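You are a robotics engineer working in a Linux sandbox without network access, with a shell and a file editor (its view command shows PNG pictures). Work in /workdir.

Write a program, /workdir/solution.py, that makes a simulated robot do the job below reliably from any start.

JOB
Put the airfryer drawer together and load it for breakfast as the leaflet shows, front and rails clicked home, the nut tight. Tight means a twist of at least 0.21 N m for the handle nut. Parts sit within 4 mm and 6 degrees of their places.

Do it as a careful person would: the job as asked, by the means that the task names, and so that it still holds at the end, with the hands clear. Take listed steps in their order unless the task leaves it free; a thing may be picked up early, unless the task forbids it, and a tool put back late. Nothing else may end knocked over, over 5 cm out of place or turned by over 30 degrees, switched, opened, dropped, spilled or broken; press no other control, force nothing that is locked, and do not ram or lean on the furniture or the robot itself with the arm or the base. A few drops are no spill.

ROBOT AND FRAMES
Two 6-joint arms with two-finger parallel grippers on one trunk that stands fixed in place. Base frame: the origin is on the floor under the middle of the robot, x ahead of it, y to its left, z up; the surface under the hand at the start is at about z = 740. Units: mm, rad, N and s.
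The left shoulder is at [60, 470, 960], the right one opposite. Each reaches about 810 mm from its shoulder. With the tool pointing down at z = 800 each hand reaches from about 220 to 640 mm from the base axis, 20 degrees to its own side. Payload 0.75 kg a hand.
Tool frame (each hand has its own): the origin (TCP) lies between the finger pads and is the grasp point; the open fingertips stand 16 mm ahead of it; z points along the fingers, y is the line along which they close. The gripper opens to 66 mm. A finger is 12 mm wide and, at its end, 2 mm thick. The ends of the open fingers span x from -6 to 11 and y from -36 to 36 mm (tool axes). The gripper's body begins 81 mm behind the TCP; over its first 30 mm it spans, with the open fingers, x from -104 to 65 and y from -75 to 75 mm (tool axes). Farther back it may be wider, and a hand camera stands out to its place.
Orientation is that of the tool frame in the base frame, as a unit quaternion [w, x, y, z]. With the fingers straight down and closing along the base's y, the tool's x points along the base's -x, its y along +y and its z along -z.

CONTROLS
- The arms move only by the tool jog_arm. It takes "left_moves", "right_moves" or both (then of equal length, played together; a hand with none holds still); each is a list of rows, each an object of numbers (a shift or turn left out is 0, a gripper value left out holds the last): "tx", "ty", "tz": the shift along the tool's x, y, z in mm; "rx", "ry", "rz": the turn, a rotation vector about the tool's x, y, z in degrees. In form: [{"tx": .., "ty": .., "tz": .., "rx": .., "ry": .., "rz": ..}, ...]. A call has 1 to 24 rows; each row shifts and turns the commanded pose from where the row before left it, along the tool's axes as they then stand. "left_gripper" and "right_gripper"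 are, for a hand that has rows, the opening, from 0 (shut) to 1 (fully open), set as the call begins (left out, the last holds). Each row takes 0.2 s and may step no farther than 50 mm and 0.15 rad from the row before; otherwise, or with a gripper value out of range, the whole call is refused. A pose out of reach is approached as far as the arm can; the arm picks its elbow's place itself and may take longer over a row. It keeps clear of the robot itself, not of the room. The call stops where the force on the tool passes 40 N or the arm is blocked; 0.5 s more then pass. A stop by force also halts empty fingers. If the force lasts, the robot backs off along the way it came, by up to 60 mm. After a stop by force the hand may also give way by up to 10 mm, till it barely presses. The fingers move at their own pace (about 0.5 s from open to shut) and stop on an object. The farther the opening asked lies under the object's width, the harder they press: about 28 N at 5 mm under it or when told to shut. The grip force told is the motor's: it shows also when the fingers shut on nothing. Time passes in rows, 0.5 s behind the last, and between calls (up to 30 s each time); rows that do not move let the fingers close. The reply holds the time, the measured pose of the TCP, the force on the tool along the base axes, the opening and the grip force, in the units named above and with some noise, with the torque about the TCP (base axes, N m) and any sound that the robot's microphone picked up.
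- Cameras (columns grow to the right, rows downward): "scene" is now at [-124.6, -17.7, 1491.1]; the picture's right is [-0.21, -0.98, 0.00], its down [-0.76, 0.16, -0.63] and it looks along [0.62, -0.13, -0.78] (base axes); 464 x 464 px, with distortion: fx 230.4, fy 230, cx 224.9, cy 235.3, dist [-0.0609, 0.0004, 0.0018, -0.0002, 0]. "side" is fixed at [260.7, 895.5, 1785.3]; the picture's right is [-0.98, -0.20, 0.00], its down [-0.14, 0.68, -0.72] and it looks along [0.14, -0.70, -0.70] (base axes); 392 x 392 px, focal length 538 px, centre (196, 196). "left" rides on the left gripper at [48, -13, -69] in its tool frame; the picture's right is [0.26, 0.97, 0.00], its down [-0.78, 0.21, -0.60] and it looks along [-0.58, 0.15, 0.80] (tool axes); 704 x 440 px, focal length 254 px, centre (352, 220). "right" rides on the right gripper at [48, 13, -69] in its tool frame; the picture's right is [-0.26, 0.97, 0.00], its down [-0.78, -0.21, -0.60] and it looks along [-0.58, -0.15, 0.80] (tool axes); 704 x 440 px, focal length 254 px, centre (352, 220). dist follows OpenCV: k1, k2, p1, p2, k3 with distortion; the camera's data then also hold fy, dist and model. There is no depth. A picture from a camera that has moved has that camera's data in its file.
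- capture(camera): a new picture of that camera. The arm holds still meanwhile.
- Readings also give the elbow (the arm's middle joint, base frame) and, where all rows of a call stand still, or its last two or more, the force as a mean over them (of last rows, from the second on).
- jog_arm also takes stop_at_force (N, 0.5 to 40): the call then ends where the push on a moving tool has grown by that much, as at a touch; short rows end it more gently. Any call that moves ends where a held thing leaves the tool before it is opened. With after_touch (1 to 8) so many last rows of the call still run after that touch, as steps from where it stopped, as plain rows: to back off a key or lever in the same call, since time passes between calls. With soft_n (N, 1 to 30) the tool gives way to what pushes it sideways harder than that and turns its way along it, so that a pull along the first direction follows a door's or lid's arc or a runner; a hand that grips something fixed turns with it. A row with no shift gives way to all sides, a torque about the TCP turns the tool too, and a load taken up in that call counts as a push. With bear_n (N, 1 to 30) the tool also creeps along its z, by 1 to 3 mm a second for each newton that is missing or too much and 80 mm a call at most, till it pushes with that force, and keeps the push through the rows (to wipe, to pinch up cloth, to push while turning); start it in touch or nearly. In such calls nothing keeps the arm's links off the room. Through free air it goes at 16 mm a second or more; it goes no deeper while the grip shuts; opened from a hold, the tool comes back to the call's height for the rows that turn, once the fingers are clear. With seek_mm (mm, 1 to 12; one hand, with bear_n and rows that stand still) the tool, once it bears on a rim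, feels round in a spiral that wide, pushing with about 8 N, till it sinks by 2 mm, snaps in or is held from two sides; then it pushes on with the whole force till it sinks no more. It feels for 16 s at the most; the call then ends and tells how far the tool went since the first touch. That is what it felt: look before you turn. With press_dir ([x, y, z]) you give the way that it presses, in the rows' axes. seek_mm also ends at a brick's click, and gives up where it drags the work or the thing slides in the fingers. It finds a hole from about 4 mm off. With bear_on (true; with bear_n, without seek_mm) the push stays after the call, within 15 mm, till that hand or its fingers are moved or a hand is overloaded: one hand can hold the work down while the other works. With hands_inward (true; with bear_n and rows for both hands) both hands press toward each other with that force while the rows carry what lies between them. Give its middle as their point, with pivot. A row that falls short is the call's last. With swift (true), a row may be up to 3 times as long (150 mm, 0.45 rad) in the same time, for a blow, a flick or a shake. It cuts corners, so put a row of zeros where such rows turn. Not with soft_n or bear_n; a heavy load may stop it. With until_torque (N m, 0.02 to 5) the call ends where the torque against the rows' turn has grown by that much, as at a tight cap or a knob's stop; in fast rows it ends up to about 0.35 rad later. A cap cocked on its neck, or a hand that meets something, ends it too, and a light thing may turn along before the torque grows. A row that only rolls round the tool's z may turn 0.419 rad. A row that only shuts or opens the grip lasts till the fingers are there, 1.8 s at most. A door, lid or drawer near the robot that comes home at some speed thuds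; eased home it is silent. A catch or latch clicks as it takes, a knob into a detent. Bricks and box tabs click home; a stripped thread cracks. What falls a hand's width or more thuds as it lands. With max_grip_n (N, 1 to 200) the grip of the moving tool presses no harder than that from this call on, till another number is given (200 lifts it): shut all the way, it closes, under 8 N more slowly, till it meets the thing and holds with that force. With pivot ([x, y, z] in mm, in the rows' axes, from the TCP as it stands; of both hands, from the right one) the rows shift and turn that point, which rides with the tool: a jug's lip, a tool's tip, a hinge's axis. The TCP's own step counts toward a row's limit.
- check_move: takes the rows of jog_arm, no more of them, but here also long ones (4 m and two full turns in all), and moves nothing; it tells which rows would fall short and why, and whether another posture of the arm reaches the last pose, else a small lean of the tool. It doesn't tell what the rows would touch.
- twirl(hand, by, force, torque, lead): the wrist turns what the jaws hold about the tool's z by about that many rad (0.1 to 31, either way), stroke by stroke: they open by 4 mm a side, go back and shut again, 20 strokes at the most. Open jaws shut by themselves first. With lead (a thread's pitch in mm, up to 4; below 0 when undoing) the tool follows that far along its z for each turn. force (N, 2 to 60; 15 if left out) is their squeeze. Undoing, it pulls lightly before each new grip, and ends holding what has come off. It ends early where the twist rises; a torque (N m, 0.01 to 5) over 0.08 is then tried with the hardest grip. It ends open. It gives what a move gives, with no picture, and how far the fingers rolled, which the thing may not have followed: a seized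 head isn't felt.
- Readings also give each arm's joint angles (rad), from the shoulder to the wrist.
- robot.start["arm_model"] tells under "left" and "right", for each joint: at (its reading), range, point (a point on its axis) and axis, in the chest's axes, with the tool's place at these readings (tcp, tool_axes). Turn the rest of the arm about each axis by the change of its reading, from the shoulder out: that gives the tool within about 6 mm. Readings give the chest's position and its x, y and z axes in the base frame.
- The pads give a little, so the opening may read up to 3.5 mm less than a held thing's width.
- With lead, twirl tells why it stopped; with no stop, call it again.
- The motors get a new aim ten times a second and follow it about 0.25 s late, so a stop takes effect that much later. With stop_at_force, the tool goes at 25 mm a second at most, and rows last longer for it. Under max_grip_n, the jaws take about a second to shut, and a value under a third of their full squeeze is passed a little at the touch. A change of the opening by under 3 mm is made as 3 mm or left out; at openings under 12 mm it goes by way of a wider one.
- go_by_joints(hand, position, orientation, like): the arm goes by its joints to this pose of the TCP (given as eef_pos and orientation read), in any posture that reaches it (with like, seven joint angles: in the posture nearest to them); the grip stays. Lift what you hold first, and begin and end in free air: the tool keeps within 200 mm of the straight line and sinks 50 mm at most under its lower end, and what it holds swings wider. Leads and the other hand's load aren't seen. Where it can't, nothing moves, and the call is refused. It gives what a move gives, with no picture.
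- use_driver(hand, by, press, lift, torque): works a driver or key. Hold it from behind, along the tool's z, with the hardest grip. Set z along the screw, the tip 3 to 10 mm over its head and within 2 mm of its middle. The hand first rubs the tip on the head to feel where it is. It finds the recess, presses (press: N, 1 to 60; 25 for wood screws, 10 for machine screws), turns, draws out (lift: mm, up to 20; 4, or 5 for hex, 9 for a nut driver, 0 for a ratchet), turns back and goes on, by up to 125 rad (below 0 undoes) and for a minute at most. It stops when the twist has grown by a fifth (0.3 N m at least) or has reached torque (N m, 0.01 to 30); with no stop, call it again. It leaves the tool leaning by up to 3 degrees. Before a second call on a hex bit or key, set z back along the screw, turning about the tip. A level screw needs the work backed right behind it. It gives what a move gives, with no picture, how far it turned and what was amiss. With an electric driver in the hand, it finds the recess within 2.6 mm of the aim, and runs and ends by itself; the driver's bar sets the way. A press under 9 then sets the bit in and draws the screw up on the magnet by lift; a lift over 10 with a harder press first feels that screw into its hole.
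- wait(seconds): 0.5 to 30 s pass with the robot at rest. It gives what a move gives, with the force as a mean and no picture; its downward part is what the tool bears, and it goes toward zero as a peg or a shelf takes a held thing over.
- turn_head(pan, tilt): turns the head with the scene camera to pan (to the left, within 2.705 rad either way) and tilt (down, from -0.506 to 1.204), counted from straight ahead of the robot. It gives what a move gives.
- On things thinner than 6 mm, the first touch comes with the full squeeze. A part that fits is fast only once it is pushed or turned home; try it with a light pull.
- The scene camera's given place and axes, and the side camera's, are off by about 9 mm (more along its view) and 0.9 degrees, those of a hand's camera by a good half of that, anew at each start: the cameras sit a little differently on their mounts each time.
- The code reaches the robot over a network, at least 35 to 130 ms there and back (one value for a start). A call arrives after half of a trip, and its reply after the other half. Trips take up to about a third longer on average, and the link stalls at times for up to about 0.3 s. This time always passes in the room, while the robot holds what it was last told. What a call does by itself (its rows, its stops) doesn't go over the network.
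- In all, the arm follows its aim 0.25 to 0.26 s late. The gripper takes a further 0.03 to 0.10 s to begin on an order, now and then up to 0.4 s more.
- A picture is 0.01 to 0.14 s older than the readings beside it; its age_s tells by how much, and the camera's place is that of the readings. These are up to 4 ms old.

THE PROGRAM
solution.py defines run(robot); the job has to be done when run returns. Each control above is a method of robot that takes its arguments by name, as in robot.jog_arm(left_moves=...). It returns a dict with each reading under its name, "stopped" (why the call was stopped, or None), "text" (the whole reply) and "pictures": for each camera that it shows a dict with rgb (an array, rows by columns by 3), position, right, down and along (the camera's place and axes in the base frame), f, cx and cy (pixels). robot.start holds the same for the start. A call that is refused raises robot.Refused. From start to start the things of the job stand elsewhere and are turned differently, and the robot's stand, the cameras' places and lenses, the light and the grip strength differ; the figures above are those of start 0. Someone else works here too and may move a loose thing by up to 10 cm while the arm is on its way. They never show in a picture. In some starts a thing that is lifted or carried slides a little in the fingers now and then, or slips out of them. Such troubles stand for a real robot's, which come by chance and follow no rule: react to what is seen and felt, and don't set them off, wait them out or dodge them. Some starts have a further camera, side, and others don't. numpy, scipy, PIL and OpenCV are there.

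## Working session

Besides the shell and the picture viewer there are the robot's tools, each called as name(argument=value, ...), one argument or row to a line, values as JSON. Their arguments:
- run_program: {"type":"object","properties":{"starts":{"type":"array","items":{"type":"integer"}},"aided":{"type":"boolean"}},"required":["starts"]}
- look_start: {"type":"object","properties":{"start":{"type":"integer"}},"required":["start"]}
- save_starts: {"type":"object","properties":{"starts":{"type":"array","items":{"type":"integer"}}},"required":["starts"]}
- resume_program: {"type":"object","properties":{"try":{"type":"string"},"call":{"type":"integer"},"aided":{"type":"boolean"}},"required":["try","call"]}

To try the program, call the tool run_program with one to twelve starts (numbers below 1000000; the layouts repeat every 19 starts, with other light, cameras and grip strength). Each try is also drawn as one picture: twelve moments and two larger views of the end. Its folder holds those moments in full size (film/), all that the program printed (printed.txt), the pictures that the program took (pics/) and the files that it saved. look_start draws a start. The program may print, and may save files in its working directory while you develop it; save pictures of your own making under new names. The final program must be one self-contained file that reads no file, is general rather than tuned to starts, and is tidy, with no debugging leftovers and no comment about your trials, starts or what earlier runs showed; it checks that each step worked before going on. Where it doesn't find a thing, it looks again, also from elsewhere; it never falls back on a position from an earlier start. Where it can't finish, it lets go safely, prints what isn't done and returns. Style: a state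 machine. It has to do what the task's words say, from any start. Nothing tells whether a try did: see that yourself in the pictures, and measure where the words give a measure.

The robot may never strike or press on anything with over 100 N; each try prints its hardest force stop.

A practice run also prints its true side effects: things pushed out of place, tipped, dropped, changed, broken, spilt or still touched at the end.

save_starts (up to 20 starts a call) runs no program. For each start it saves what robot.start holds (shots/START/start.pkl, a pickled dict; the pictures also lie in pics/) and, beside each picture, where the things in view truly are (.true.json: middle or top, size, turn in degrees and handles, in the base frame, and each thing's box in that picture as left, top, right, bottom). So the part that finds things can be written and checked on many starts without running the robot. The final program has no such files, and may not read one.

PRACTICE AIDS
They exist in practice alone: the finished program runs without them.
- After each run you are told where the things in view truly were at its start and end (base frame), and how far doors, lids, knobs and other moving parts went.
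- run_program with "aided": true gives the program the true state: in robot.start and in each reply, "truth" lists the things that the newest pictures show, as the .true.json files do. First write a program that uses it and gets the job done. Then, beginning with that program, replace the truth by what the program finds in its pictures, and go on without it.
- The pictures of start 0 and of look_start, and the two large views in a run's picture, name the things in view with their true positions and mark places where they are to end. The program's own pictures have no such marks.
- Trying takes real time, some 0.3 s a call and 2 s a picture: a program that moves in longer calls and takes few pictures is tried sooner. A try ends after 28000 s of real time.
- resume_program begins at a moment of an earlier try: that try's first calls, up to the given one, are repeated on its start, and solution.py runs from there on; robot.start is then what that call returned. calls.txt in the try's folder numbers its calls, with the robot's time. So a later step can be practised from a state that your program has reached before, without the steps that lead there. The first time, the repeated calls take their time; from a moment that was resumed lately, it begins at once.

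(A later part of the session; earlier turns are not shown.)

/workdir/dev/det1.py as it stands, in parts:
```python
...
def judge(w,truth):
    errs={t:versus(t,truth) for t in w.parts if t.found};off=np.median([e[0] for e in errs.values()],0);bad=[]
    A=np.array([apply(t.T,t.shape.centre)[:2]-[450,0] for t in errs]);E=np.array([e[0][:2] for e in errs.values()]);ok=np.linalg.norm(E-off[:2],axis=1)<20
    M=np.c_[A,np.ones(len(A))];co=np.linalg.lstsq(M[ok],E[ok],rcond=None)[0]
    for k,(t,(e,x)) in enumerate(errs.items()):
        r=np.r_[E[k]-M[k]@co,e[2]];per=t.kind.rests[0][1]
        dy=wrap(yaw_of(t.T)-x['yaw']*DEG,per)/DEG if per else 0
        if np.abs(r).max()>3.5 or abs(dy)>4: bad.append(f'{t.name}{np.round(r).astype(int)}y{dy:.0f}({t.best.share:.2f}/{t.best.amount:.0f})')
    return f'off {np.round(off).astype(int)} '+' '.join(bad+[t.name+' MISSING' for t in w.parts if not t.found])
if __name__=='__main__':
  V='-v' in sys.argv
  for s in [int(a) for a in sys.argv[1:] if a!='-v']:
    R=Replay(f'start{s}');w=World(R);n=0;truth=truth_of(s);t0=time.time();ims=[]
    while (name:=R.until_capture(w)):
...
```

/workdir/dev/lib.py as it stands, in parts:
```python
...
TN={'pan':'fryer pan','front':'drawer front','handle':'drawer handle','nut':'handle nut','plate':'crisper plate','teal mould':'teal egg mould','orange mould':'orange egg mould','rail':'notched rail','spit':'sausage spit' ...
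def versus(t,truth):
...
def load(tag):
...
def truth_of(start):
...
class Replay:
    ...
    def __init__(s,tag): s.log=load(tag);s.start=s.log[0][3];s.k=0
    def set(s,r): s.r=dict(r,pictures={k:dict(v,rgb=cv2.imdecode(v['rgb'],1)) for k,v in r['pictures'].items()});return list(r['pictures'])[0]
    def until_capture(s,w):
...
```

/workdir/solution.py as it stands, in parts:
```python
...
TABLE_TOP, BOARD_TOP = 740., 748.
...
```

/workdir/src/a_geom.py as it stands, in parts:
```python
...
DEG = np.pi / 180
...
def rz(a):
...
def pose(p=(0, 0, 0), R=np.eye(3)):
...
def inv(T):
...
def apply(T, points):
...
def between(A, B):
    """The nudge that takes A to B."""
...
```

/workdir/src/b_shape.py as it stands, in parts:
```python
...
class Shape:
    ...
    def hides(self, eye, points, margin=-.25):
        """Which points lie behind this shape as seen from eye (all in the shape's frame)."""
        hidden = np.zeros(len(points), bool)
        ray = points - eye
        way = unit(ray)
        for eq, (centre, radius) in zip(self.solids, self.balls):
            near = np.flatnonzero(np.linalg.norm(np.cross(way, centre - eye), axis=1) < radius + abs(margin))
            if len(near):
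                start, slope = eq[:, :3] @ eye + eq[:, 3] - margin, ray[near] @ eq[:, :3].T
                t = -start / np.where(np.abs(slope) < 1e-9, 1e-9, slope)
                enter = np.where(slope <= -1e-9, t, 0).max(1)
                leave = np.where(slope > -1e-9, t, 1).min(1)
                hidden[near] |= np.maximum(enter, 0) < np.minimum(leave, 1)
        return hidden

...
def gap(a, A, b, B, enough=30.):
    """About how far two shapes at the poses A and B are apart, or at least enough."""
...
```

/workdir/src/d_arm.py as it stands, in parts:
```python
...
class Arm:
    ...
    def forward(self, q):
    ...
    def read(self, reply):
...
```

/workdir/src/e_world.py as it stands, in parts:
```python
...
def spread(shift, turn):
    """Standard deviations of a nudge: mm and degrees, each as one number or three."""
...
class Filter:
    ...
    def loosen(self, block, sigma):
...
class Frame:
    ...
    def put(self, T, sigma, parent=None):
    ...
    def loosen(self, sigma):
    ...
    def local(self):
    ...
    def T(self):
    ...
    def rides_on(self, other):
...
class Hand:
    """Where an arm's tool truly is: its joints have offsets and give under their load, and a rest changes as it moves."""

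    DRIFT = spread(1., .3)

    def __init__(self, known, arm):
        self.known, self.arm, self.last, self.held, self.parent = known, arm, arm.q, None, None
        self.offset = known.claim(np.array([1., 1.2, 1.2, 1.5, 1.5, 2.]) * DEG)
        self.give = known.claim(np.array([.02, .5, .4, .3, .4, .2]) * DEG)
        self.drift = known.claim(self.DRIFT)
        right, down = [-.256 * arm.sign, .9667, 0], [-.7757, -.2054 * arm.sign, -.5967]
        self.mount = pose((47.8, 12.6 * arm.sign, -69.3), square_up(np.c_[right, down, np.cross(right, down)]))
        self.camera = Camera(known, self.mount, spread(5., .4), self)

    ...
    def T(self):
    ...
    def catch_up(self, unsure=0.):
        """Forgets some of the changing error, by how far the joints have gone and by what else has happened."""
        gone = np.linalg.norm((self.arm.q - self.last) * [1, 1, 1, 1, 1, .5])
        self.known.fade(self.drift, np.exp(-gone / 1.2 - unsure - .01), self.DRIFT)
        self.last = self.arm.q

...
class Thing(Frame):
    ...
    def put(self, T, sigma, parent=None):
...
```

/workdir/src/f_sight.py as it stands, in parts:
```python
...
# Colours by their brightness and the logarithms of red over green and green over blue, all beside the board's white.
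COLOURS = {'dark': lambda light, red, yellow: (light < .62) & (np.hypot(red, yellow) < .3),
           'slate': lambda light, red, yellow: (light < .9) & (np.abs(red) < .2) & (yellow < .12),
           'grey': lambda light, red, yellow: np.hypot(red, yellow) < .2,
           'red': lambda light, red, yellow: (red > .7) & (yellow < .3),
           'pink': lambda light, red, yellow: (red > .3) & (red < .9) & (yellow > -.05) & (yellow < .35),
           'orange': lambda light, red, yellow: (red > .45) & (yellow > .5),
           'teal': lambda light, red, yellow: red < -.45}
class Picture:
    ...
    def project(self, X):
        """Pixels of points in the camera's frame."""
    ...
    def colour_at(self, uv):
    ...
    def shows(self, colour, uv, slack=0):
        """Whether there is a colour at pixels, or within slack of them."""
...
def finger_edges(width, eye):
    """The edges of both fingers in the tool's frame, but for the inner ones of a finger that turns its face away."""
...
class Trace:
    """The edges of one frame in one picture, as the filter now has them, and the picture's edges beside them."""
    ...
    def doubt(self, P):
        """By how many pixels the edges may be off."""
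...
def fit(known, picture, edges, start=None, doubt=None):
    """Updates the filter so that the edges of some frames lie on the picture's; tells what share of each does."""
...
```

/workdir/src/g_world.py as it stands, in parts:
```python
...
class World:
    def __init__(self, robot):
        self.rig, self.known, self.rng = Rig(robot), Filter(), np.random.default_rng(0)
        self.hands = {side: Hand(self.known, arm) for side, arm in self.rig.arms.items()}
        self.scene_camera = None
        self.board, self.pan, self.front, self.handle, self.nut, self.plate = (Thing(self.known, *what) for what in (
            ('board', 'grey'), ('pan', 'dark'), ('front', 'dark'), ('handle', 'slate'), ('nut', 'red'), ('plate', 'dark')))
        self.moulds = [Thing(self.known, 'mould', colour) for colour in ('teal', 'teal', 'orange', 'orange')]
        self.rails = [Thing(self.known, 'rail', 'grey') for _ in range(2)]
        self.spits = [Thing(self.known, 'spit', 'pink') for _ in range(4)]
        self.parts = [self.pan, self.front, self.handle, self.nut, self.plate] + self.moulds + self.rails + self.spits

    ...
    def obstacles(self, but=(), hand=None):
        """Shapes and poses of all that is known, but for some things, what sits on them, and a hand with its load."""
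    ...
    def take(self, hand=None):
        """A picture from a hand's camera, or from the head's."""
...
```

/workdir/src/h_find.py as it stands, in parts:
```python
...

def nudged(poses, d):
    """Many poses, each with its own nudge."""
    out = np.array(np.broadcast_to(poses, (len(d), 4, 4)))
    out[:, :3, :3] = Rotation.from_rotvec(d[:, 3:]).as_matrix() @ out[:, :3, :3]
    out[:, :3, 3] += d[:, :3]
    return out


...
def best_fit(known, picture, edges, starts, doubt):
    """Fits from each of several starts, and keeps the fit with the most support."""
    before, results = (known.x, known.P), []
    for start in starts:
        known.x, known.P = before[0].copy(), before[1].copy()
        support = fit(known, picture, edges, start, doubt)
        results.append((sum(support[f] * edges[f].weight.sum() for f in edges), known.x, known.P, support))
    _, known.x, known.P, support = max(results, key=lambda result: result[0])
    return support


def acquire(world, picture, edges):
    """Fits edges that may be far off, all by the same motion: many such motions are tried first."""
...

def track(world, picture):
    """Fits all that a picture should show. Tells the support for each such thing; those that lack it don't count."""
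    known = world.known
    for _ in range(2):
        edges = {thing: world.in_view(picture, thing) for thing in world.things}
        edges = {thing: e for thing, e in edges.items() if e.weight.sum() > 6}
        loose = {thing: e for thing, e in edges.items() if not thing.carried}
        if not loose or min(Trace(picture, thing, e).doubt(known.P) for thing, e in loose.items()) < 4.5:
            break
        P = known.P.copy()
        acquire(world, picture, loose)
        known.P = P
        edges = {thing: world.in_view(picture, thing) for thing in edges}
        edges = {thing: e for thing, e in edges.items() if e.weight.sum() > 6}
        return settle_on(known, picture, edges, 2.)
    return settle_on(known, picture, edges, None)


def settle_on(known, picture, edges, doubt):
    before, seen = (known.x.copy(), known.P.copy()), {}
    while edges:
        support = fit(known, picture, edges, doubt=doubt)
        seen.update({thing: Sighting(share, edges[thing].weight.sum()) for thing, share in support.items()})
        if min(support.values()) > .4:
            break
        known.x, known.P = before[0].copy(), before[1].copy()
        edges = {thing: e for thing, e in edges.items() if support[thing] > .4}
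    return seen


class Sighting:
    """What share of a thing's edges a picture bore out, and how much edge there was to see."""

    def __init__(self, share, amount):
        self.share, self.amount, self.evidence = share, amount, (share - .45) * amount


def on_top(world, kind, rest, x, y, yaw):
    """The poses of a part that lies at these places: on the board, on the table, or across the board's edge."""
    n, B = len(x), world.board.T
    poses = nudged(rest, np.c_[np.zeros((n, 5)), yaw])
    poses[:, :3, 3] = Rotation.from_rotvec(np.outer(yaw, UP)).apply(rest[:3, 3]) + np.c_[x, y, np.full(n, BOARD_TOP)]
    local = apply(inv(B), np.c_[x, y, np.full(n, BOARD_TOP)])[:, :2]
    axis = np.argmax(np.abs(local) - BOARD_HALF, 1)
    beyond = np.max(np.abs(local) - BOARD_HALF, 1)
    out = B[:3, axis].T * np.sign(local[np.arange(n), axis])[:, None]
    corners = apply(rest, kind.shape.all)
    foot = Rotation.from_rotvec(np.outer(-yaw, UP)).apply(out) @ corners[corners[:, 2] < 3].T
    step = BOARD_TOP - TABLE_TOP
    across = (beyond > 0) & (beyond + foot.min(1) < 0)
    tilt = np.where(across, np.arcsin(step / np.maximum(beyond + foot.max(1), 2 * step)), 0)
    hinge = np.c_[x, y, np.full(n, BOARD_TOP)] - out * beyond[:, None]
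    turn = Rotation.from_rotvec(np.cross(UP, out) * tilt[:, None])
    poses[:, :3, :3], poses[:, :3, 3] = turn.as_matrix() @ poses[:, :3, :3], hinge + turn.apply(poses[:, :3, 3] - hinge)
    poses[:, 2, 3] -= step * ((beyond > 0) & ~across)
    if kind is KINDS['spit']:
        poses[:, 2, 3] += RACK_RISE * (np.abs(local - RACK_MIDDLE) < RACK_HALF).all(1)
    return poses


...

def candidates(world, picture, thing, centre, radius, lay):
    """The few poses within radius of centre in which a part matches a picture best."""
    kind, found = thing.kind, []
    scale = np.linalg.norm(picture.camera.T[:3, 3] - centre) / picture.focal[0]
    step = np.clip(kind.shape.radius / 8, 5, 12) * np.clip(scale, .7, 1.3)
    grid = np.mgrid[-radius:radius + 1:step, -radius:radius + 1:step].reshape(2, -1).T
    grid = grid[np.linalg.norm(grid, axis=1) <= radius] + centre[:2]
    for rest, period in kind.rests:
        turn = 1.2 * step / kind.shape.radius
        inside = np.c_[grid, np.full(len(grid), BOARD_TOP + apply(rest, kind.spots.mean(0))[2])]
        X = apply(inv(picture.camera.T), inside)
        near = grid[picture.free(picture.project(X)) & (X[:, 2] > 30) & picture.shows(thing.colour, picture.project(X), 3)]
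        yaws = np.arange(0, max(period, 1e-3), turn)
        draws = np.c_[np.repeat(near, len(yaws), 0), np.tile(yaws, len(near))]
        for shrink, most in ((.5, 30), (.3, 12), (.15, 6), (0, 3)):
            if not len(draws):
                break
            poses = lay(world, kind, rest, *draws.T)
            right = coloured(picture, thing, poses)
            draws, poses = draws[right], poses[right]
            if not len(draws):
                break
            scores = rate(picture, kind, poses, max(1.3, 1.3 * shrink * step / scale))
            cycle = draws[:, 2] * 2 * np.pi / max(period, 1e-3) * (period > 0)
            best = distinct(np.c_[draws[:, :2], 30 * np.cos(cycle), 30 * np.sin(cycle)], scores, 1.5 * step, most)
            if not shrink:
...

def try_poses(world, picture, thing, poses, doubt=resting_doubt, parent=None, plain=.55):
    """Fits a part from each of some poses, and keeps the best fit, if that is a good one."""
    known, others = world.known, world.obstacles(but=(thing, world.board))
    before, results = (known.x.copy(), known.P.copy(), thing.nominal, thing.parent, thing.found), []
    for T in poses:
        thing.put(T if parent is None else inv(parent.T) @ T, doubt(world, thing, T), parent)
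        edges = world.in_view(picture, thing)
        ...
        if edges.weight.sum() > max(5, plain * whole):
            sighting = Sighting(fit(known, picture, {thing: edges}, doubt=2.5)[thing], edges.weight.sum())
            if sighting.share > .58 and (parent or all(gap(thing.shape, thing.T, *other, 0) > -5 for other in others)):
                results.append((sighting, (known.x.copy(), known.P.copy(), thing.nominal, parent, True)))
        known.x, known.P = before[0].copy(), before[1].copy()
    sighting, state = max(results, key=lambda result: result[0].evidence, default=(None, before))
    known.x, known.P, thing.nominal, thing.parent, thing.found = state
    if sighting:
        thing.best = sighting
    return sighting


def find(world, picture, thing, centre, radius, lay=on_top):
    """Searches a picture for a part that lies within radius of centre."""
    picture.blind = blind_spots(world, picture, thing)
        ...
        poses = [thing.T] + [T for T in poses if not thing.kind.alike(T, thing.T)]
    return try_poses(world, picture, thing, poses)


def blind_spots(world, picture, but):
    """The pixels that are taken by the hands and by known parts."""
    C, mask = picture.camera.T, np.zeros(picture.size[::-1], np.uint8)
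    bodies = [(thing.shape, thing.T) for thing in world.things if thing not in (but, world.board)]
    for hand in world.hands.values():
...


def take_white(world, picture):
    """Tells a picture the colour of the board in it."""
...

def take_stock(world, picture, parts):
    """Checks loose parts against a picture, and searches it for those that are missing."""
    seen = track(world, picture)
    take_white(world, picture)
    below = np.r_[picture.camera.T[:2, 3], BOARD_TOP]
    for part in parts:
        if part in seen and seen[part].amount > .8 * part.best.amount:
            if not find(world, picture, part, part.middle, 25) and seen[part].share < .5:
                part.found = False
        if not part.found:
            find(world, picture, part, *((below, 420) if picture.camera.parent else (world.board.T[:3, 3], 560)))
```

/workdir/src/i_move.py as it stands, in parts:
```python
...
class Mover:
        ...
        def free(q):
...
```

View /workdir/view/a.png

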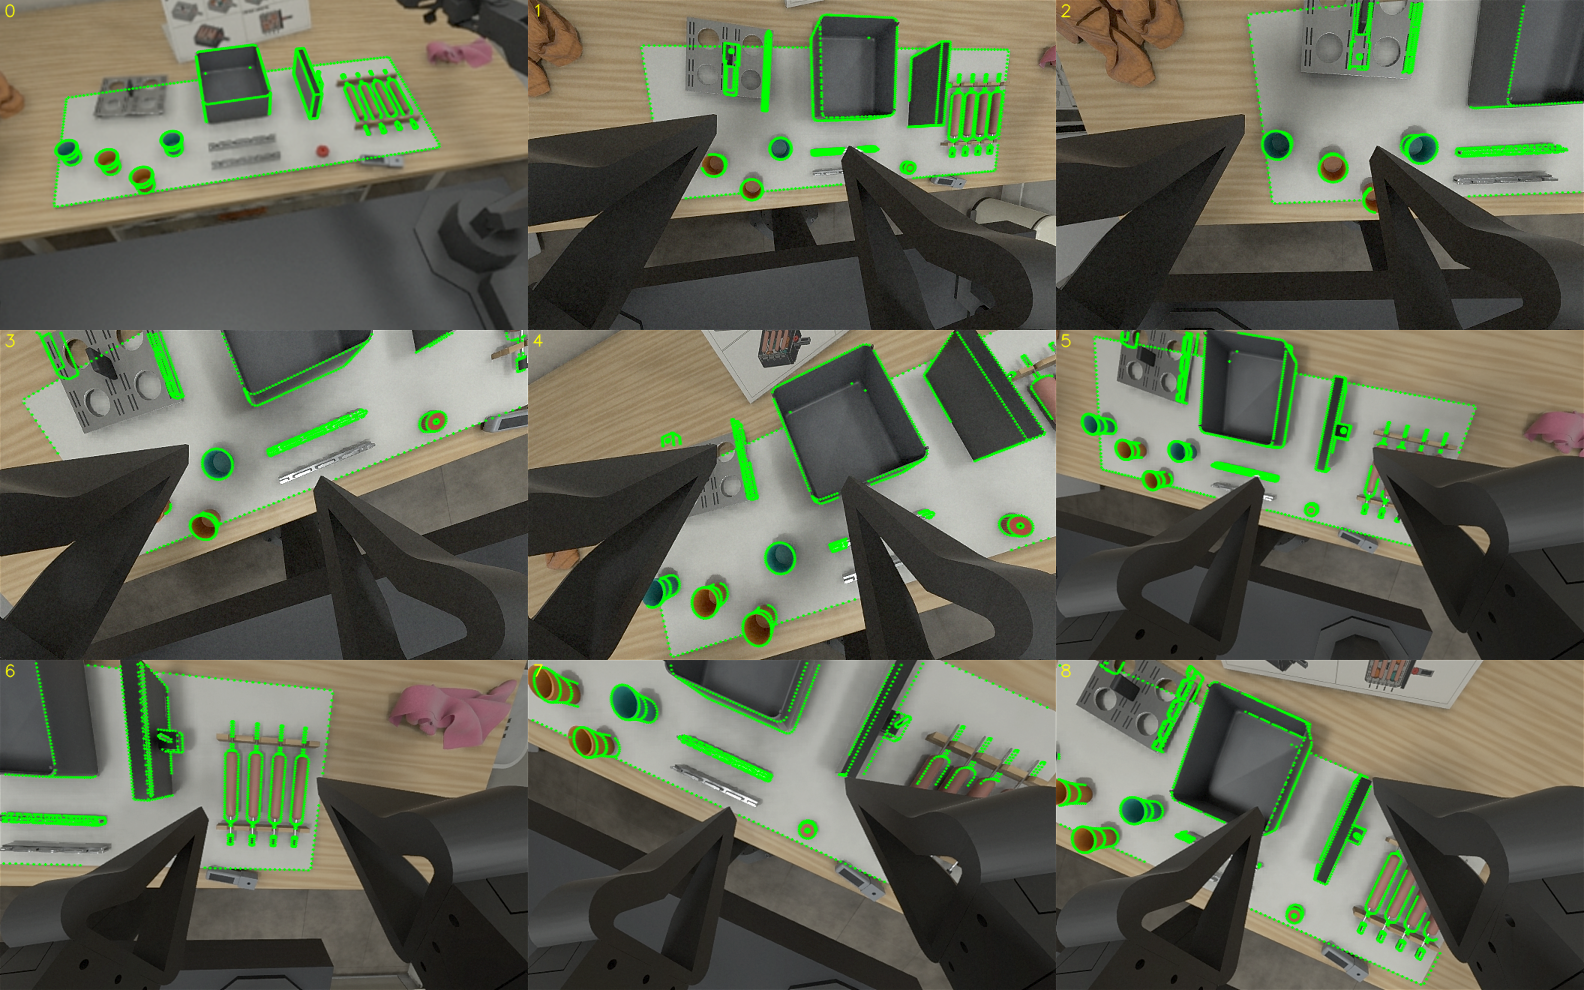

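View /workdir/view/s.png

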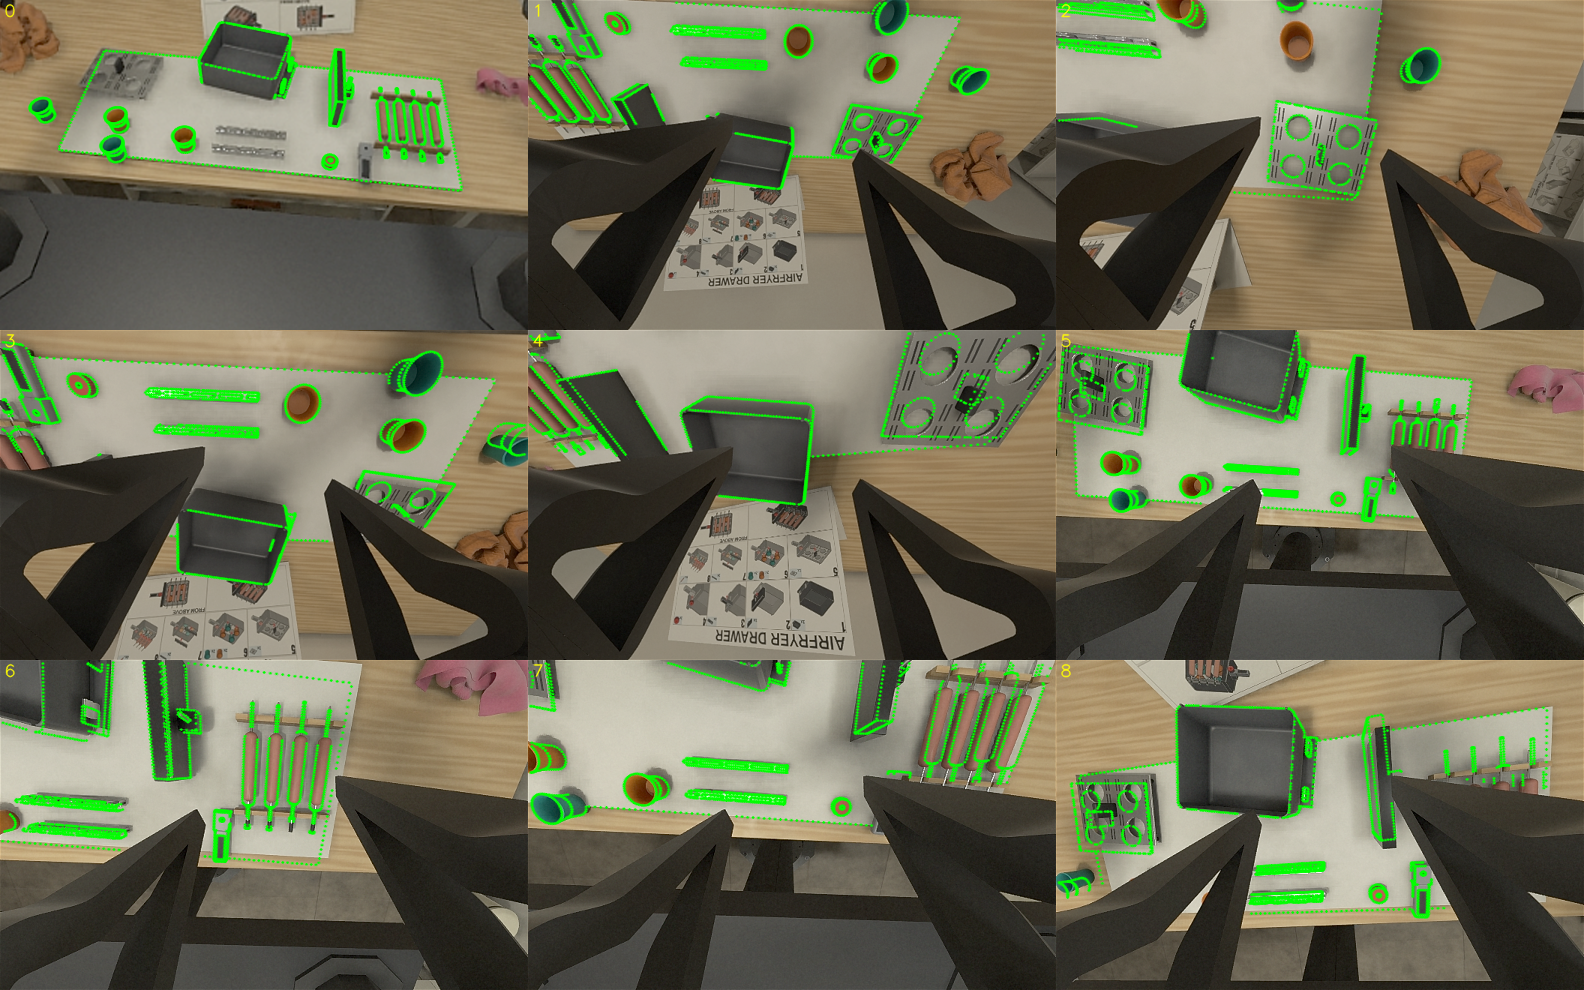

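```bash
cd /workdir/dev; cat > kin2.py <<'E'
from lib import *
def put_truth(w,truth):
    used=set()
    for t in [w.board]+w.parts:
        for k,x in enumerate(truth):
            if x['name']==TN[t.name] and k not in used:
                used.add(k);R=rz(x['yaw']*DEG);c=np.array(x['centre'],float)
                if t is w.board: t.put(pose((c[0],c[1],748),R),spread((.3,.3,.05),(.02,.02,.3)))
                elif t.name=='spit': t.put(pose(c,R),spread(.5,.4))
                elif x['tilt']==0: t.put(pose(np.r_[(c-R@t.shape.centre)[:2],x['foot_top_z'][0]],R),spread((.4,.4,.2),(.2,.2,.3)))
                break
if __name__=='__main__':
  out={}
  for s in map(int,sys.argv[1:]):
    R=Replay(f'start{s}');w=World(R);n=0;put_truth(w,truth_of(s));rows=[]
    while (name:=R.until_capture(w)):
        h=w.hands.get(name);pic=w.take(h)
        if n<4:
            e={h:finger_edges(h.arm.width,h.camera.local[:3,3])}
            sup=acquire(w,pic,e) if n%2==0 else fit(w.known,pic,e)
        elif h:
            w.known.loosen(h.drift,spread(6,1.2));seen=track(w,pic);seen=track(w,pic)
            sh=np.average([v.share for v in seen.values()],weights=[v.amount for v in seen.values()])
            rows.append((name,h.arm.q.copy(),h.camera.T,sh,h.camera.local,R.r['pictures'][name]['age_s']))
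        n+=1
    out[s]=rows;print(s,np.round([r[3] for r in rows],2),[np.round(w.known.x[h.camera.block][:3],1) for h in w.hands.values()])
  pickle.dump(out,open(f'/tmp/kin2_{sys.argv[1]}.pkl','wb'))
E
export OMP_NUM_THREADS=1 OPENBLAS_NUM_THREADS=1; (python3 kin2.py 133 135 136 138 140 141 > /tmp/a.txt 2>&1 &  python3 kin2.py 143 144 148 149 150 > /tmp/b.txt 2>&1; wait); cat /tmp/a.txt /tmp/b.txt
cat > kin3.py <<'E'
from lib import *
from scipy.optimize import least_squares
D={**pickle.load(open('/tmp/kin2_133.pkl','rb')),**pickle.load(open('/tmp/kin2_143.pkl','rb'))}
w=World(Replay('start133'))
for s,rows in D.items():
  for side,h in w.hands.items():
    rs=[r for r in rows if r[0]==side and r[3]>.65];a=h.arm
    def res(p,full=False):
        o=[between(a.forward(r[1]+p[:6]*DEG+p[6:12]*DEG*h.load(r[1]))@r[4],r[2]) for r in rs]
        if full: return np.array(o)*[1,1,1,57,57,57]
        return np.r_[(np.array(o)/spread(1,.25)).ravel(),p[:6]/2,p[6:]/.5]
    f=least_squares(res,np.zeros(12));r=res(f.x,True)
    print(s,side[0],len(rs),np.round(f.x[:6],1),np.round(f.x[6:],1),'res mm',np.round(np.linalg.norm(r[:,:3],axis=1),1),'deg',np.round(np.linalg.norm(r[:,3:],axis=1),2))
E
python3 kin3.py
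```

```text
133 [0.73 0.78 0.74 0.77 0.77 0.77 0.76 0.78] [array([ 2.7, -0.3, -3.6]), array([1.1, 0.2, 0.4])]
135 [0.77 0.75 0.77 0.77 0.75 0.77 0.73 0.76] [array([ 0.2, -3.4, -3.6]), array([-8.5,  0.3, 13.6])]
136 [0.71 0.73 0.72 0.72 0.75 0.79 0.76 0.8 ] [array([-11.6,   3.7,  11.9]), array([-0.4,  1.3, -8.9])]
138 [0.8  0.8  0.79 0.81 0.7  0.75 0.75 0.77] [array([-5.3, -5.7,  9.4]), array([-7.5,  0.2,  4.7])]
140 [0.73 0.68 0.74 0.74 0.81 0.8  0.79 0.79] [array([ 2.7, -1.6, -8.3]), array([ 3.1,  0.7, -1.9])]
141 [0.81 0.78 0.8  0.82 0.82 0.81 0.78 0.81] [array([ 0.5, -2. , -1.1]), array([-1.4, -1.3,  5.5])]
143 [0.82 0.81 0.81 0.8  0.73 0.75 0.72 0.79] [array([1.6, 3.8, 1.8]), array([-3.9,  2.5,  4.9])]
144 [0.74 0.69 0.74 0.77 0.77 0.78 0.78 0.79] [array([-9. , 10.5,  2.5]), array([-5.6,  0.2,  0.9])]
148 [0.77 0.75 0.77 0.78 0.73 0.74 0.72 0.77] [array([-8. , -0.5, -2.3]), array([ 3.6, -1.6, -3.1])]
149 [0.71 0.73 0.7  0.7  0.8  0.8  0.77 0.79] [array([-2.8, -2.4,  1.4]), array([-6.6, -3.2,  4. ])]
150 [0.82 0.78 0.79 0.8  0.77 0.8  0.76 0.75] [array([1.2, 3.9, 0.5]), array([  4.7,   4.1, -10.4])]
133 l 4 [-0.   0.4 -0.8 -0.3  0.5  3.8] [ 0.   0.  -0.2  0.1 -0.1 -0.1] res mm [2.3 0.8 1.1 1.5] deg [0.32 0.18 0.11 0.07]
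133 r 4 [ 0.4  0.2 -0.8 -1.2  1.4  2.8] [ 0.   0.2 -0.2 -0.  -0.5  0. ] res mm [1.3 2.6 0.7 3.8] deg [0.1  0.44 0.06 0.34]
135 l 4 [ 0.3 -1.   1.1 -1.3 -0.9 -0.7] [ 0.   0.1  0.2 -0.  -0.1 -0. ] res mm [0.6 1.3 0.6 1.4] deg [0.09 0.11 0.12 0.17]
135 r 4 [-1.9  0.8 -1.1  4.5  1.4 -0.2] [-0.  -0.3 -0.1 -0.  -0.   0. ] res mm [1.7 1.  0.8 1.5] deg [0.17 0.14 0.1  0.09]
136 l 4 [-0.2 -0.1 -0.3  0.3  0.9 -2.5] [-0.  -0.  -0.1  0.  -0.3  0. ] res mm [1.7 1.4 0.7 2.9] deg [0.18 0.45 0.11 0.16]
136 r 4 [ 0.   0.2  0.2 -0.1 -0.2 -2.4] [-0.  -0.3 -0.3 -0.  -0.2  0. ] res mm [2.7 2.4 3.3 3.7] deg [0.37 0.2  0.33 0.35]
138 l 4 [-0.3 -0.8  1.   0.6 -0.5 -0.2] [ 0.   0.2 -0.1 -0.1 -0.2  0. ] res mm [1.9 0.9 1.8 4.2] deg [0.09 0.17 0.15 0.34]
138 r 4 [ 0.5  0.4 -0.8 -2.1  1.9  0.1] [ 0.   0.1 -0.  -0.2 -0.2 -0. ] res mm [2.7 1.8 1.  3.6] deg [0.17 0.14 0.12 0.18]
140 l 4 [-1.8 -0.8  0.8  3.8 -1.2 -1.6] [ 0.   0.3  0.2  0.  -0.3  0.1] res mm [0.6 2.1 0.8 0.7] deg [0.07 0.3  0.24 0.36]
140 r 4 [-0.2 -1.8  1.9  1.4 -2.7 -0.1] [-0.   0.5 -0.2  0.  -0.   0. ] res mm [1.4 3.6 4.5 1. ] deg [0.12 0.2  0.34 0.17]
141 l 4 [-0.6 -1.1  1.7  0.8 -1.5 -0.4] [ 0.  -0.   0.2  0.1 -0.1 -0.1] res mm [2.7 3.1 1.8 2.5] deg [0.2  0.21 0.09 0.19]
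141 r 4 [-0.4 -0.  -0.1  0.8 -0.1 -3.5] [ 0. -0. -0. -0. -0. -0.] res mm [0.8 0.9 0.3 0.3] deg [0.2  0.14 0.07 0.12]
143 l 4 [-1.4 -2.8  2.8 -0.1 -5.1 -2. ] [ 0.   0.6  0.1  0.5  0.1 -0.1] res mm [3.3 2.9 2.5 4.3] deg [0.17 0.03 0.16 0.35]
143 r 4 [ 0.1 -1.1  0.9 -0.2 -0.7 -1.2] [ 0.   0.3 -0.  -0.1 -0.2 -0. ] res mm [1.  1.3 1.5 3.5] deg [0.04 0.14 0.1  0.33]
144 l 4 [ 0.6 -2.3  3.  -1.9 -2.1 -2.7] [-0.   0.2  0.2 -0.  -0.2  0. ] res mm [3.9 7.3 2.2 5.7] deg [0.35 1.07 0.22 0.65]
144 r 4 [-1.  -2.2  2.7  3.3 -2.2  1.9] [-0.   0.2 -0.1  0.1 -0.2  0. ] res mm [2.6 4.5 2.  2.5] deg [0.04 0.21 0.1  0.25]
148 l 4 [-0.8 -0.2 -0.   2.   0.3  2.6] [-0.   0.2  0.2 -0.1 -0.   0. ] res mm [0.8 2.  1.2 1.3] deg [0.11 0.14 0.1  0.13]
148 r 4 [-0.2  0.1 -0.4  0.3  0.8 -4.9] [-0.  -0.  -0.2  0.2 -0.3 -0. ] res mm [2.7 2.2 2.6 2.6] deg [0.32 0.36 0.18 0.36]
149 l 4 [-0.4 -1.2  1.1  0.  -1.5 -4.4] [ 0.   0.2 -0.3 -0.  -0.2 -0. ] res mm [1.2 2.1 3.6 3.1] deg [0.18 0.3  0.4  0.26]
149 r 4 [ 0.9 -1.1  1.8 -0.6 -2.7  0.2] [ 0.   0.   0.  -0.1 -0.  -0.1] res mm [5.  4.2 3.4 1.9] deg [0.21 0.52 0.2  0.39]
150 l 4 [-0.7  0.5 -0.9  1.4 -0.   2. ] [-0.  -0.  -0.1 -0.  -0.1 -0.1] res mm [0.8 0.6 1.8 0.8] deg [0.16 0.2  0.14 0.2 ]
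150 r 4 [ 2.  -1.1  0.7 -3.9 -2.4 -1.1] [-0.   0.1  0.1 -0.1 -0.   0. ] res mm [1.4 2.2 1.9 1.2] deg [0.15 0.08 0.17 0.25]
```

```bash
cd /workdir; python3 - <<'E'
p='/workdir/src/e_world.py';s=open(p).read()
s=s.replace("DRIFT = spread(1., .3)","DRIFT = spread(2.2, .45)")
s=s.replace("np.array([1., 1.2, 1.2, 1.5, 1.5, 2.]) * DEG","np.array([1.2, 1.5, 1.5, 2.2, 2.2, 2.8]) * DEG")
s=s.replace("np.exp(-gone / 1.2 - unsure - .01)","np.exp(-gone ** 2 / 2 - gone / 12 - unsure - .003)")
open(p,'w').write(s)
p='/workdir/src/h_find.py';s=open(p).read()
a=s.index('def track(');b=s.index('def settle_on(')
s=s[:a]+'''def track(world, picture):
    """Fits all that a picture should show, and tells the support for each such thing. If they don't fit well,
    it tries what comes of doubting the camera's place."""
    known, results = world.known, []
    before = known.x.copy(), known.P.copy()
    for doubted in (False, True):
        if doubted:
            known.x, known.P = before
            known.loosen(picture.camera.parent.drift, spread(7., 1.5))
        seen = register(world, picture)
        loose = [sighting for thing, sighting in seen.items() if not thing.carried]
        evidence, amount = sum(each.evidence for each in loose), sum(each.amount for each in loose)
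        results.append((evidence - doubted * (4 + .03 * amount), known.x, known.P, seen))
        if evidence >= .27 * amount or picture.camera.parent is None:
            break
    _, known.x, known.P, seen = max(results, key=lambda result: result[0])
    return seen


def register(world, picture):
    def in_view():
        edges = {thing: world.in_view(picture, thing) for thing in world.things}
        return {thing: e for thing, e in edges.items() if e.weight.sum() > 6}

    known, edges = world.known, in_view()
    loose = {thing: e for thing, e in edges.items() if not thing.carried}
    if not loose or min(Trace(picture, thing, e).doubt(known.P) for thing, e in loose.items()) < 3.5:
        return settle_on(known, picture, edges, None)
    before = known.x.copy(), known.P.copy()
    acquire(world, picture, loose)
    start, edges = known.x, in_view()
    known.x, known.P = before
    return settle_on(known, picture, edges, 2., start)


'''+s[b:]
s=s.replace("def settle_on(known, picture, edges, doubt):\n",'def settle_on(known, picture, edges, doubt, start=None):\n    """Fits edges, leaving out the things that get no support."""\n')
s=s.replace("support = fit(known, picture, edges, doubt=doubt)\n        seen","support = fit(known, picture, edges, start, doubt)\n        seen")
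a=s.index('def take_stock(')
s=s[:a]+'''def take_stock(world, picture, parts):
    """Checks loose parts against a picture, and searches it for those that are missing or in doubt."""
    seen = track(world, picture)
    take_white(world, picture)
    middle = world.board.T[:3, 3] if picture.camera.parent is None else np.r_[picture.camera.T[:2, 3], BOARD_TOP]
    for part in parts:
        if part in seen and seen[part].amount > .8 * part.best.amount:
            if not find(world, picture, part, part.middle, 25) and seen[part].share < .5:
                part.found = False
        if not part.found or part.best.share < SURE:
            find(world, picture, part, middle, 560, part.best.share + .06 if part.found else FAIR)
'''
s=s.replace('''def find(world, picture, thing, centre, radius, lay=on_top):
    """Searches a picture for a part that lies within radius of centre."""''','''def find(world, picture, thing, centre, radius, least=FAIR):
    """Searches a picture for a part that lies within radius of centre, and has at least so much support."""''')
s=s.replace("centre, radius, lay)","centre, radius)").replace("lay(world, kind, rest","on_top(world, kind, rest")
s=s.replace("    return try_poses(world, picture, thing, poses)\n","    return try_poses(world, picture, thing, poses, least)\n")
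s=s.replace("def try_poses(world, picture, thing, poses, doubt=resting_doubt","def try_poses(world, picture, thing, poses, least=FAIR, doubt=resting_doubt")
s=s.replace("    known, others = world.known, world.obstacles(but=(thing, world.board))\n","    known, others = world.known, [other for other in world.things if other not in (thing, world.board) and not other.rides_on(thing)]\n")
s=s.replace('''            if sighting.share > .58 and (parent or all(gap(thing.shape, thing.T, *other, 0) > -5 for other in others)):
                results.append((sighting, (known.x.copy(), known.P.copy(), thing.nominal, parent, True)))
''','''            rivals = [other for other in others if parent is None and gap(thing.shape, thing.T, other.shape, other.T, 0) < -3]
            if sighting.share > least and all(other.best.share < min(SURE, sighting.share) for other in rivals):
                results.append((sighting, rivals, (known.x.copy(), known.P.copy(), thing.nominal, parent, True)))
''')
s=s.replace('''    sighting, state = max(results, key=lambda result: result[0].evidence, default=(None, before))''','''    sighting, rivals, state = max(results, key=lambda result: result[0].evidence, default=(None, [], before))''')
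s=s.replace('''    if sighting:
        thing.best = sighting
''','''    thing.best = sighting or thing.best
    for other in rivals:
        other.found = False
''')
s=s.replace("for thing in world.things if thing not in (but, world.board)]","for thing in world.parts\n              if thing.found and thing is not but and (thing.parent or thing.best.share >= SURE or thing.kind is getattr(but, 'kind', None))]")
s=s.replace("def nudged(poses, d):","FAIR, SURE = .58, .73\n\n\ndef nudged(poses, d):")
open(p,'w').write(s)
p='/workdir/src/g_world.py';s=open(p).read()
s=s.replace("[self.pan, self.front, self.handle, self.nut, self.plate] + self.moulds + self.rails + self.spits","[self.pan, self.front, self.plate, self.nut, *self.moulds, *self.spits, self.handle, *self.rails]")
open(p,'w').write(s)
E
cd dev; cat > col.py <<'E'
from kin2 import *
st={}
for s in map(int,sys.argv[1:]):
    R=Replay(f'start{s}');w=World(R);n=0;put_truth(w,truth_of(s))
    for t in w.parts: t.best=Sighting(.9,50)
    while (name:=R.until_capture(w)):
        h=w.hands.get(name);pic=w.take(h)
        if n<4:
            e={h:finger_edges(h.arm.width,h.camera.local[:3,3])}
            sup=acquire(w,pic,e) if n%2==0 else fit(w.known,pic,e)
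        elif n in(4,5,7,9,11):
            seen=track(w,pic);take_white(w,pic)
            for t,v in seen.items():
                if t is w.board or v.share<.6: continue
                pic.blind=blind_spots(w,pic,t);uv=pic.project(apply(inv(pic.camera.T)@t.T,t.kind.spots));uv=uv[pic.free(uv)];pic.blind=None
                rgb=(pic.colour_at(uv)+2)/pic.camera.white
                st.setdefault((t.name,'scene' if n==4 else 'hand'),[]).append(np.c_[rgb.mean(1),np.log(rgb[:,0]/rgb[:,1]),np.log(rgb[:,1]/rgb[:,2]),pic.shows(t.colour,uv)])
            g=np.mgrid[-500:501:50,-200:-184:50,-8:-7].reshape(3,-1).T;pic.blind=blind_spots(w,pic,None);uv=pic.project(apply(inv(pic.camera.T)@w.board.T,g));uv=uv[pic.free(uv)];pic.blind=None
            rgb=(pic.colour_at(uv)+2)/pic.camera.white;st.setdefault(('table',''),[]).append(np.c_[rgb.mean(1),np.log(rgb[:,0]/rgb[:,1]),np.log(rgb[:,1]/rgb[:,2]),0*uv[:,0]])
        n+=1
for k,v in sorted(st.items()):
    v=np.vstack(v);print(k,len(v),'ok %.2f'%v[:,3].mean(),*[np.round(np.percentile(v[:,j],[5,50,95]),2) for j in range(3)])
E
export OMP_NUM_THREADS=1 OPENBLAS_NUM_THREADS=1; (python3 col.py 133 135 136 138 140 141 143 144 148 149 150 > /tmp/a.txt 2>&1 &  python3 det1.py 141 150 149 148 136 > /tmp/b.txt 2>&1; wait); cat /tmp/a.txt /tmp/b.txt
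```

```text
('front', 'hand') 141 ok 0.99 [0.14 0.19 0.36] [-0.04 -0.    0.05] [-0.05 -0.    0.07]
('front', 'scene') 60 ok 1.00 [0.2  0.28 0.5 ] [-0.03  0.01  0.1 ] [-0.02  0.    0.12]
('handle', 'hand') 122 ok 1.00 [0.23 0.47 0.8 ] [-0.04 -0.03  0.  ] [-0.08 -0.07 -0.03]
('handle', 'scene') 40 ok 1.00 [0.21 0.42 0.71] [-0.05 -0.03  0.02] [-0.09 -0.06 -0.03]
('nut', 'hand') 164 ok 0.95 [0.43 0.6  0.67] [0.74 0.85 1.08] [0.02 0.06 0.17]
('orange mould', 'hand') 279 ok 0.95 [0.15 0.27 0.5 ] [0.51 0.65 1.06] [0.49 1.09 1.97]
('orange mould', 'scene') 90 ok 0.99 [0.2  0.29 0.45] [0.53 0.71 0.9 ] [0.68 1.5  2.2 ]
('pan', 'hand') 310 ok 1.00 [0.18 0.29 0.39] [-0.06 -0.03 -0.  ] [-0.1  -0.07 -0.03]
('pan', 'scene') 99 ok 1.00 [0.2  0.28 0.36] [-0.06 -0.03 -0.  ] [-0.11 -0.07 -0.04]
('plate', 'hand') 37 ok 1.00 [0.1  0.13 0.23] [-0.07 -0.02  0.05] [-0.09 -0.03  0.05]
('plate', 'scene') 24 ok 1.00 [0.09 0.13 0.16] [-0.06  0.01  0.07] [-0.06  0.    0.08]
('rail', 'hand') 299 ok 1.00 [0.46 0.84 1.43] [-0.04 -0.02  0.  ] [-0.07 -0.05 -0.02]
('rail', 'scene') 80 ok 1.00 [0.46 0.55 0.78] [-0.03 -0.01  0.  ] [-0.04 -0.01  0.01]
('spit', 'hand') 499 ok 1.00 [0.35 0.49 0.61] [0.41 0.45 0.49] [0.08 0.11 0.14]
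('spit', 'scene') 220 ok 0.99 [0.34 0.55 0.61] [0.37 0.43 0.46] [0.08 0.1  0.14]
('table', '') 733 ok 0.00 [0.51 0.78 0.92] [0.13 0.16 0.2 ] [0.2  0.27 0.32]
('teal mould', 'hand') 249 ok 1.00 [0.12 0.25 0.46] [-2.   -1.09 -0.62] [-0.03  0.    0.07]
('teal mould', 'scene') 100 ok 1.00 [0.17 0.25 0.39] [-1.96 -1.41 -0.82] [-0.02  0.01  0.06]
141 17s off [18 23  0] spit[ -1 -39   0]y-0(0.81/40) spit[ -1 -39   0]y-0(0.81/39) spit[ -1 -39   0]y-0(0.81/38)
150 18s off [26  7  0] rail[-50   0   0]y2(0.75/67)
149 21s off [ 1 -2  0] front[ 0 -1 -1]y7(0.82/89)
148 17s off [ 20 -14   0] 
136 26s off [ 1 10  0] 
```

```bash
cd /workdir; python3 - <<'E'
p='/workdir/src/f_sight.py';s=open(p).read()
a=s.index("COLOURS = {");b=s.index("           'red'")
s=s[:a]+'''COLOURS = {'dark': lambda light, red, yellow: (light < .58) & (np.hypot(red, yellow) < .2),
           'black': lambda light, red, yellow: (light < .33) & (np.hypot(red, yellow) < .25),
           'slate': lambda light, red, yellow: (light < .95) & (np.hypot(red + .03, yellow + .06) < .1),
           'grey': lambda light, red, yellow: np.hypot(red + .02, yellow + .03) < .13,
'''+s[b:]
s=s.replace("(red > .7) & (yellow < .3)","(red > .6) & (yellow < .33)").replace("(red > .3) & (red < .9) & (yellow > -.05) & (yellow < .35)","(red > .3) & (red < .65) & (yellow > -.02) & (yellow < .25)").replace("(red > .45) & (yellow > .5)","(red > .4) & (yellow > .42)")
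open(p,'w').write(s)
p='/workdir/src/g_world.py';s=open(p).read()
s=s.replace("('plate', 'dark')","('plate', 'black')")
open(p,'w').write(s)
p='/workdir/dev/det1.py';s=open(p).read()
s=s.replace("errs={t:versus(t,truth) for t in w.parts if t.found};","o=versus(w.board,truth)[0]*[1,1,0];truth=[dict(x,centre=x['centre']+o) for x in truth];errs={t:versus(t,truth) for t in w.parts if t.found};").replace("np.round(off)","np.round(off+o)")
s=s.replace("if per else 0","if per and t.T[2,2]>.5 else 0")
open(p,'w').write(s)
E
cd dev; export OMP_NUM_THREADS=1 OPENBLAS_NUM_THREADS=1; (python3 det1.py 133 135 138 140 143 144 > /tmp/a.txt 2>&1 &  python3 det1.py 141 149 148 136 150 > /tmp/b.txt 2>&1; wait); cat /tmp/a.txt /tmp/b.txt;  python3 det1.py 150 -v | cut -c1-250
```

```text
133 20s off [ 5 10  0] 
135 19s off [ 7 11  0] spit[8 0 0]y0(0.71/38)
138 22s off [15  3  0] spit[8 0 0]y-0(0.70/37)
140 22s off [11 15  0] 
143 18s off [12 -6  0] 
144 20s off [12  1  0] 
141 16s off [16 22  0] 
149 22s off [ 2 -2  0] 
148 20s off [ 22 -15   0] 
136 25s off [ 1 11  0] rail[ 5 -4  0]y-4(0.71/43)
150 16s off [27  7  0] 
4 scene 2.8s off [29  7  0] spit[1 1 0]y179(0.81/10) spit[4 0 0]y-1(0.79/10) plate MISSING nut MISSING handle MISSING rail MISSING rail MISSING
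5 left 3.8s off [28  8  0] rail[   4 -342    0]y1(0.64/21)
6 left 1.0s off [28  8  0] rail[   4 -342    0]y1(0.64/21)
7 left 1.0s off [28  8  0] 
8 left 0.9s off [28  7  0] 
9 right 1.8s off [28  7  0] 
10 right 1.1s off [28  7  0] 
11 right 1.3s off [28  7  0] 
12 right 1.3s off [27  7  0] 
150 16s off [27  7  0] 
```

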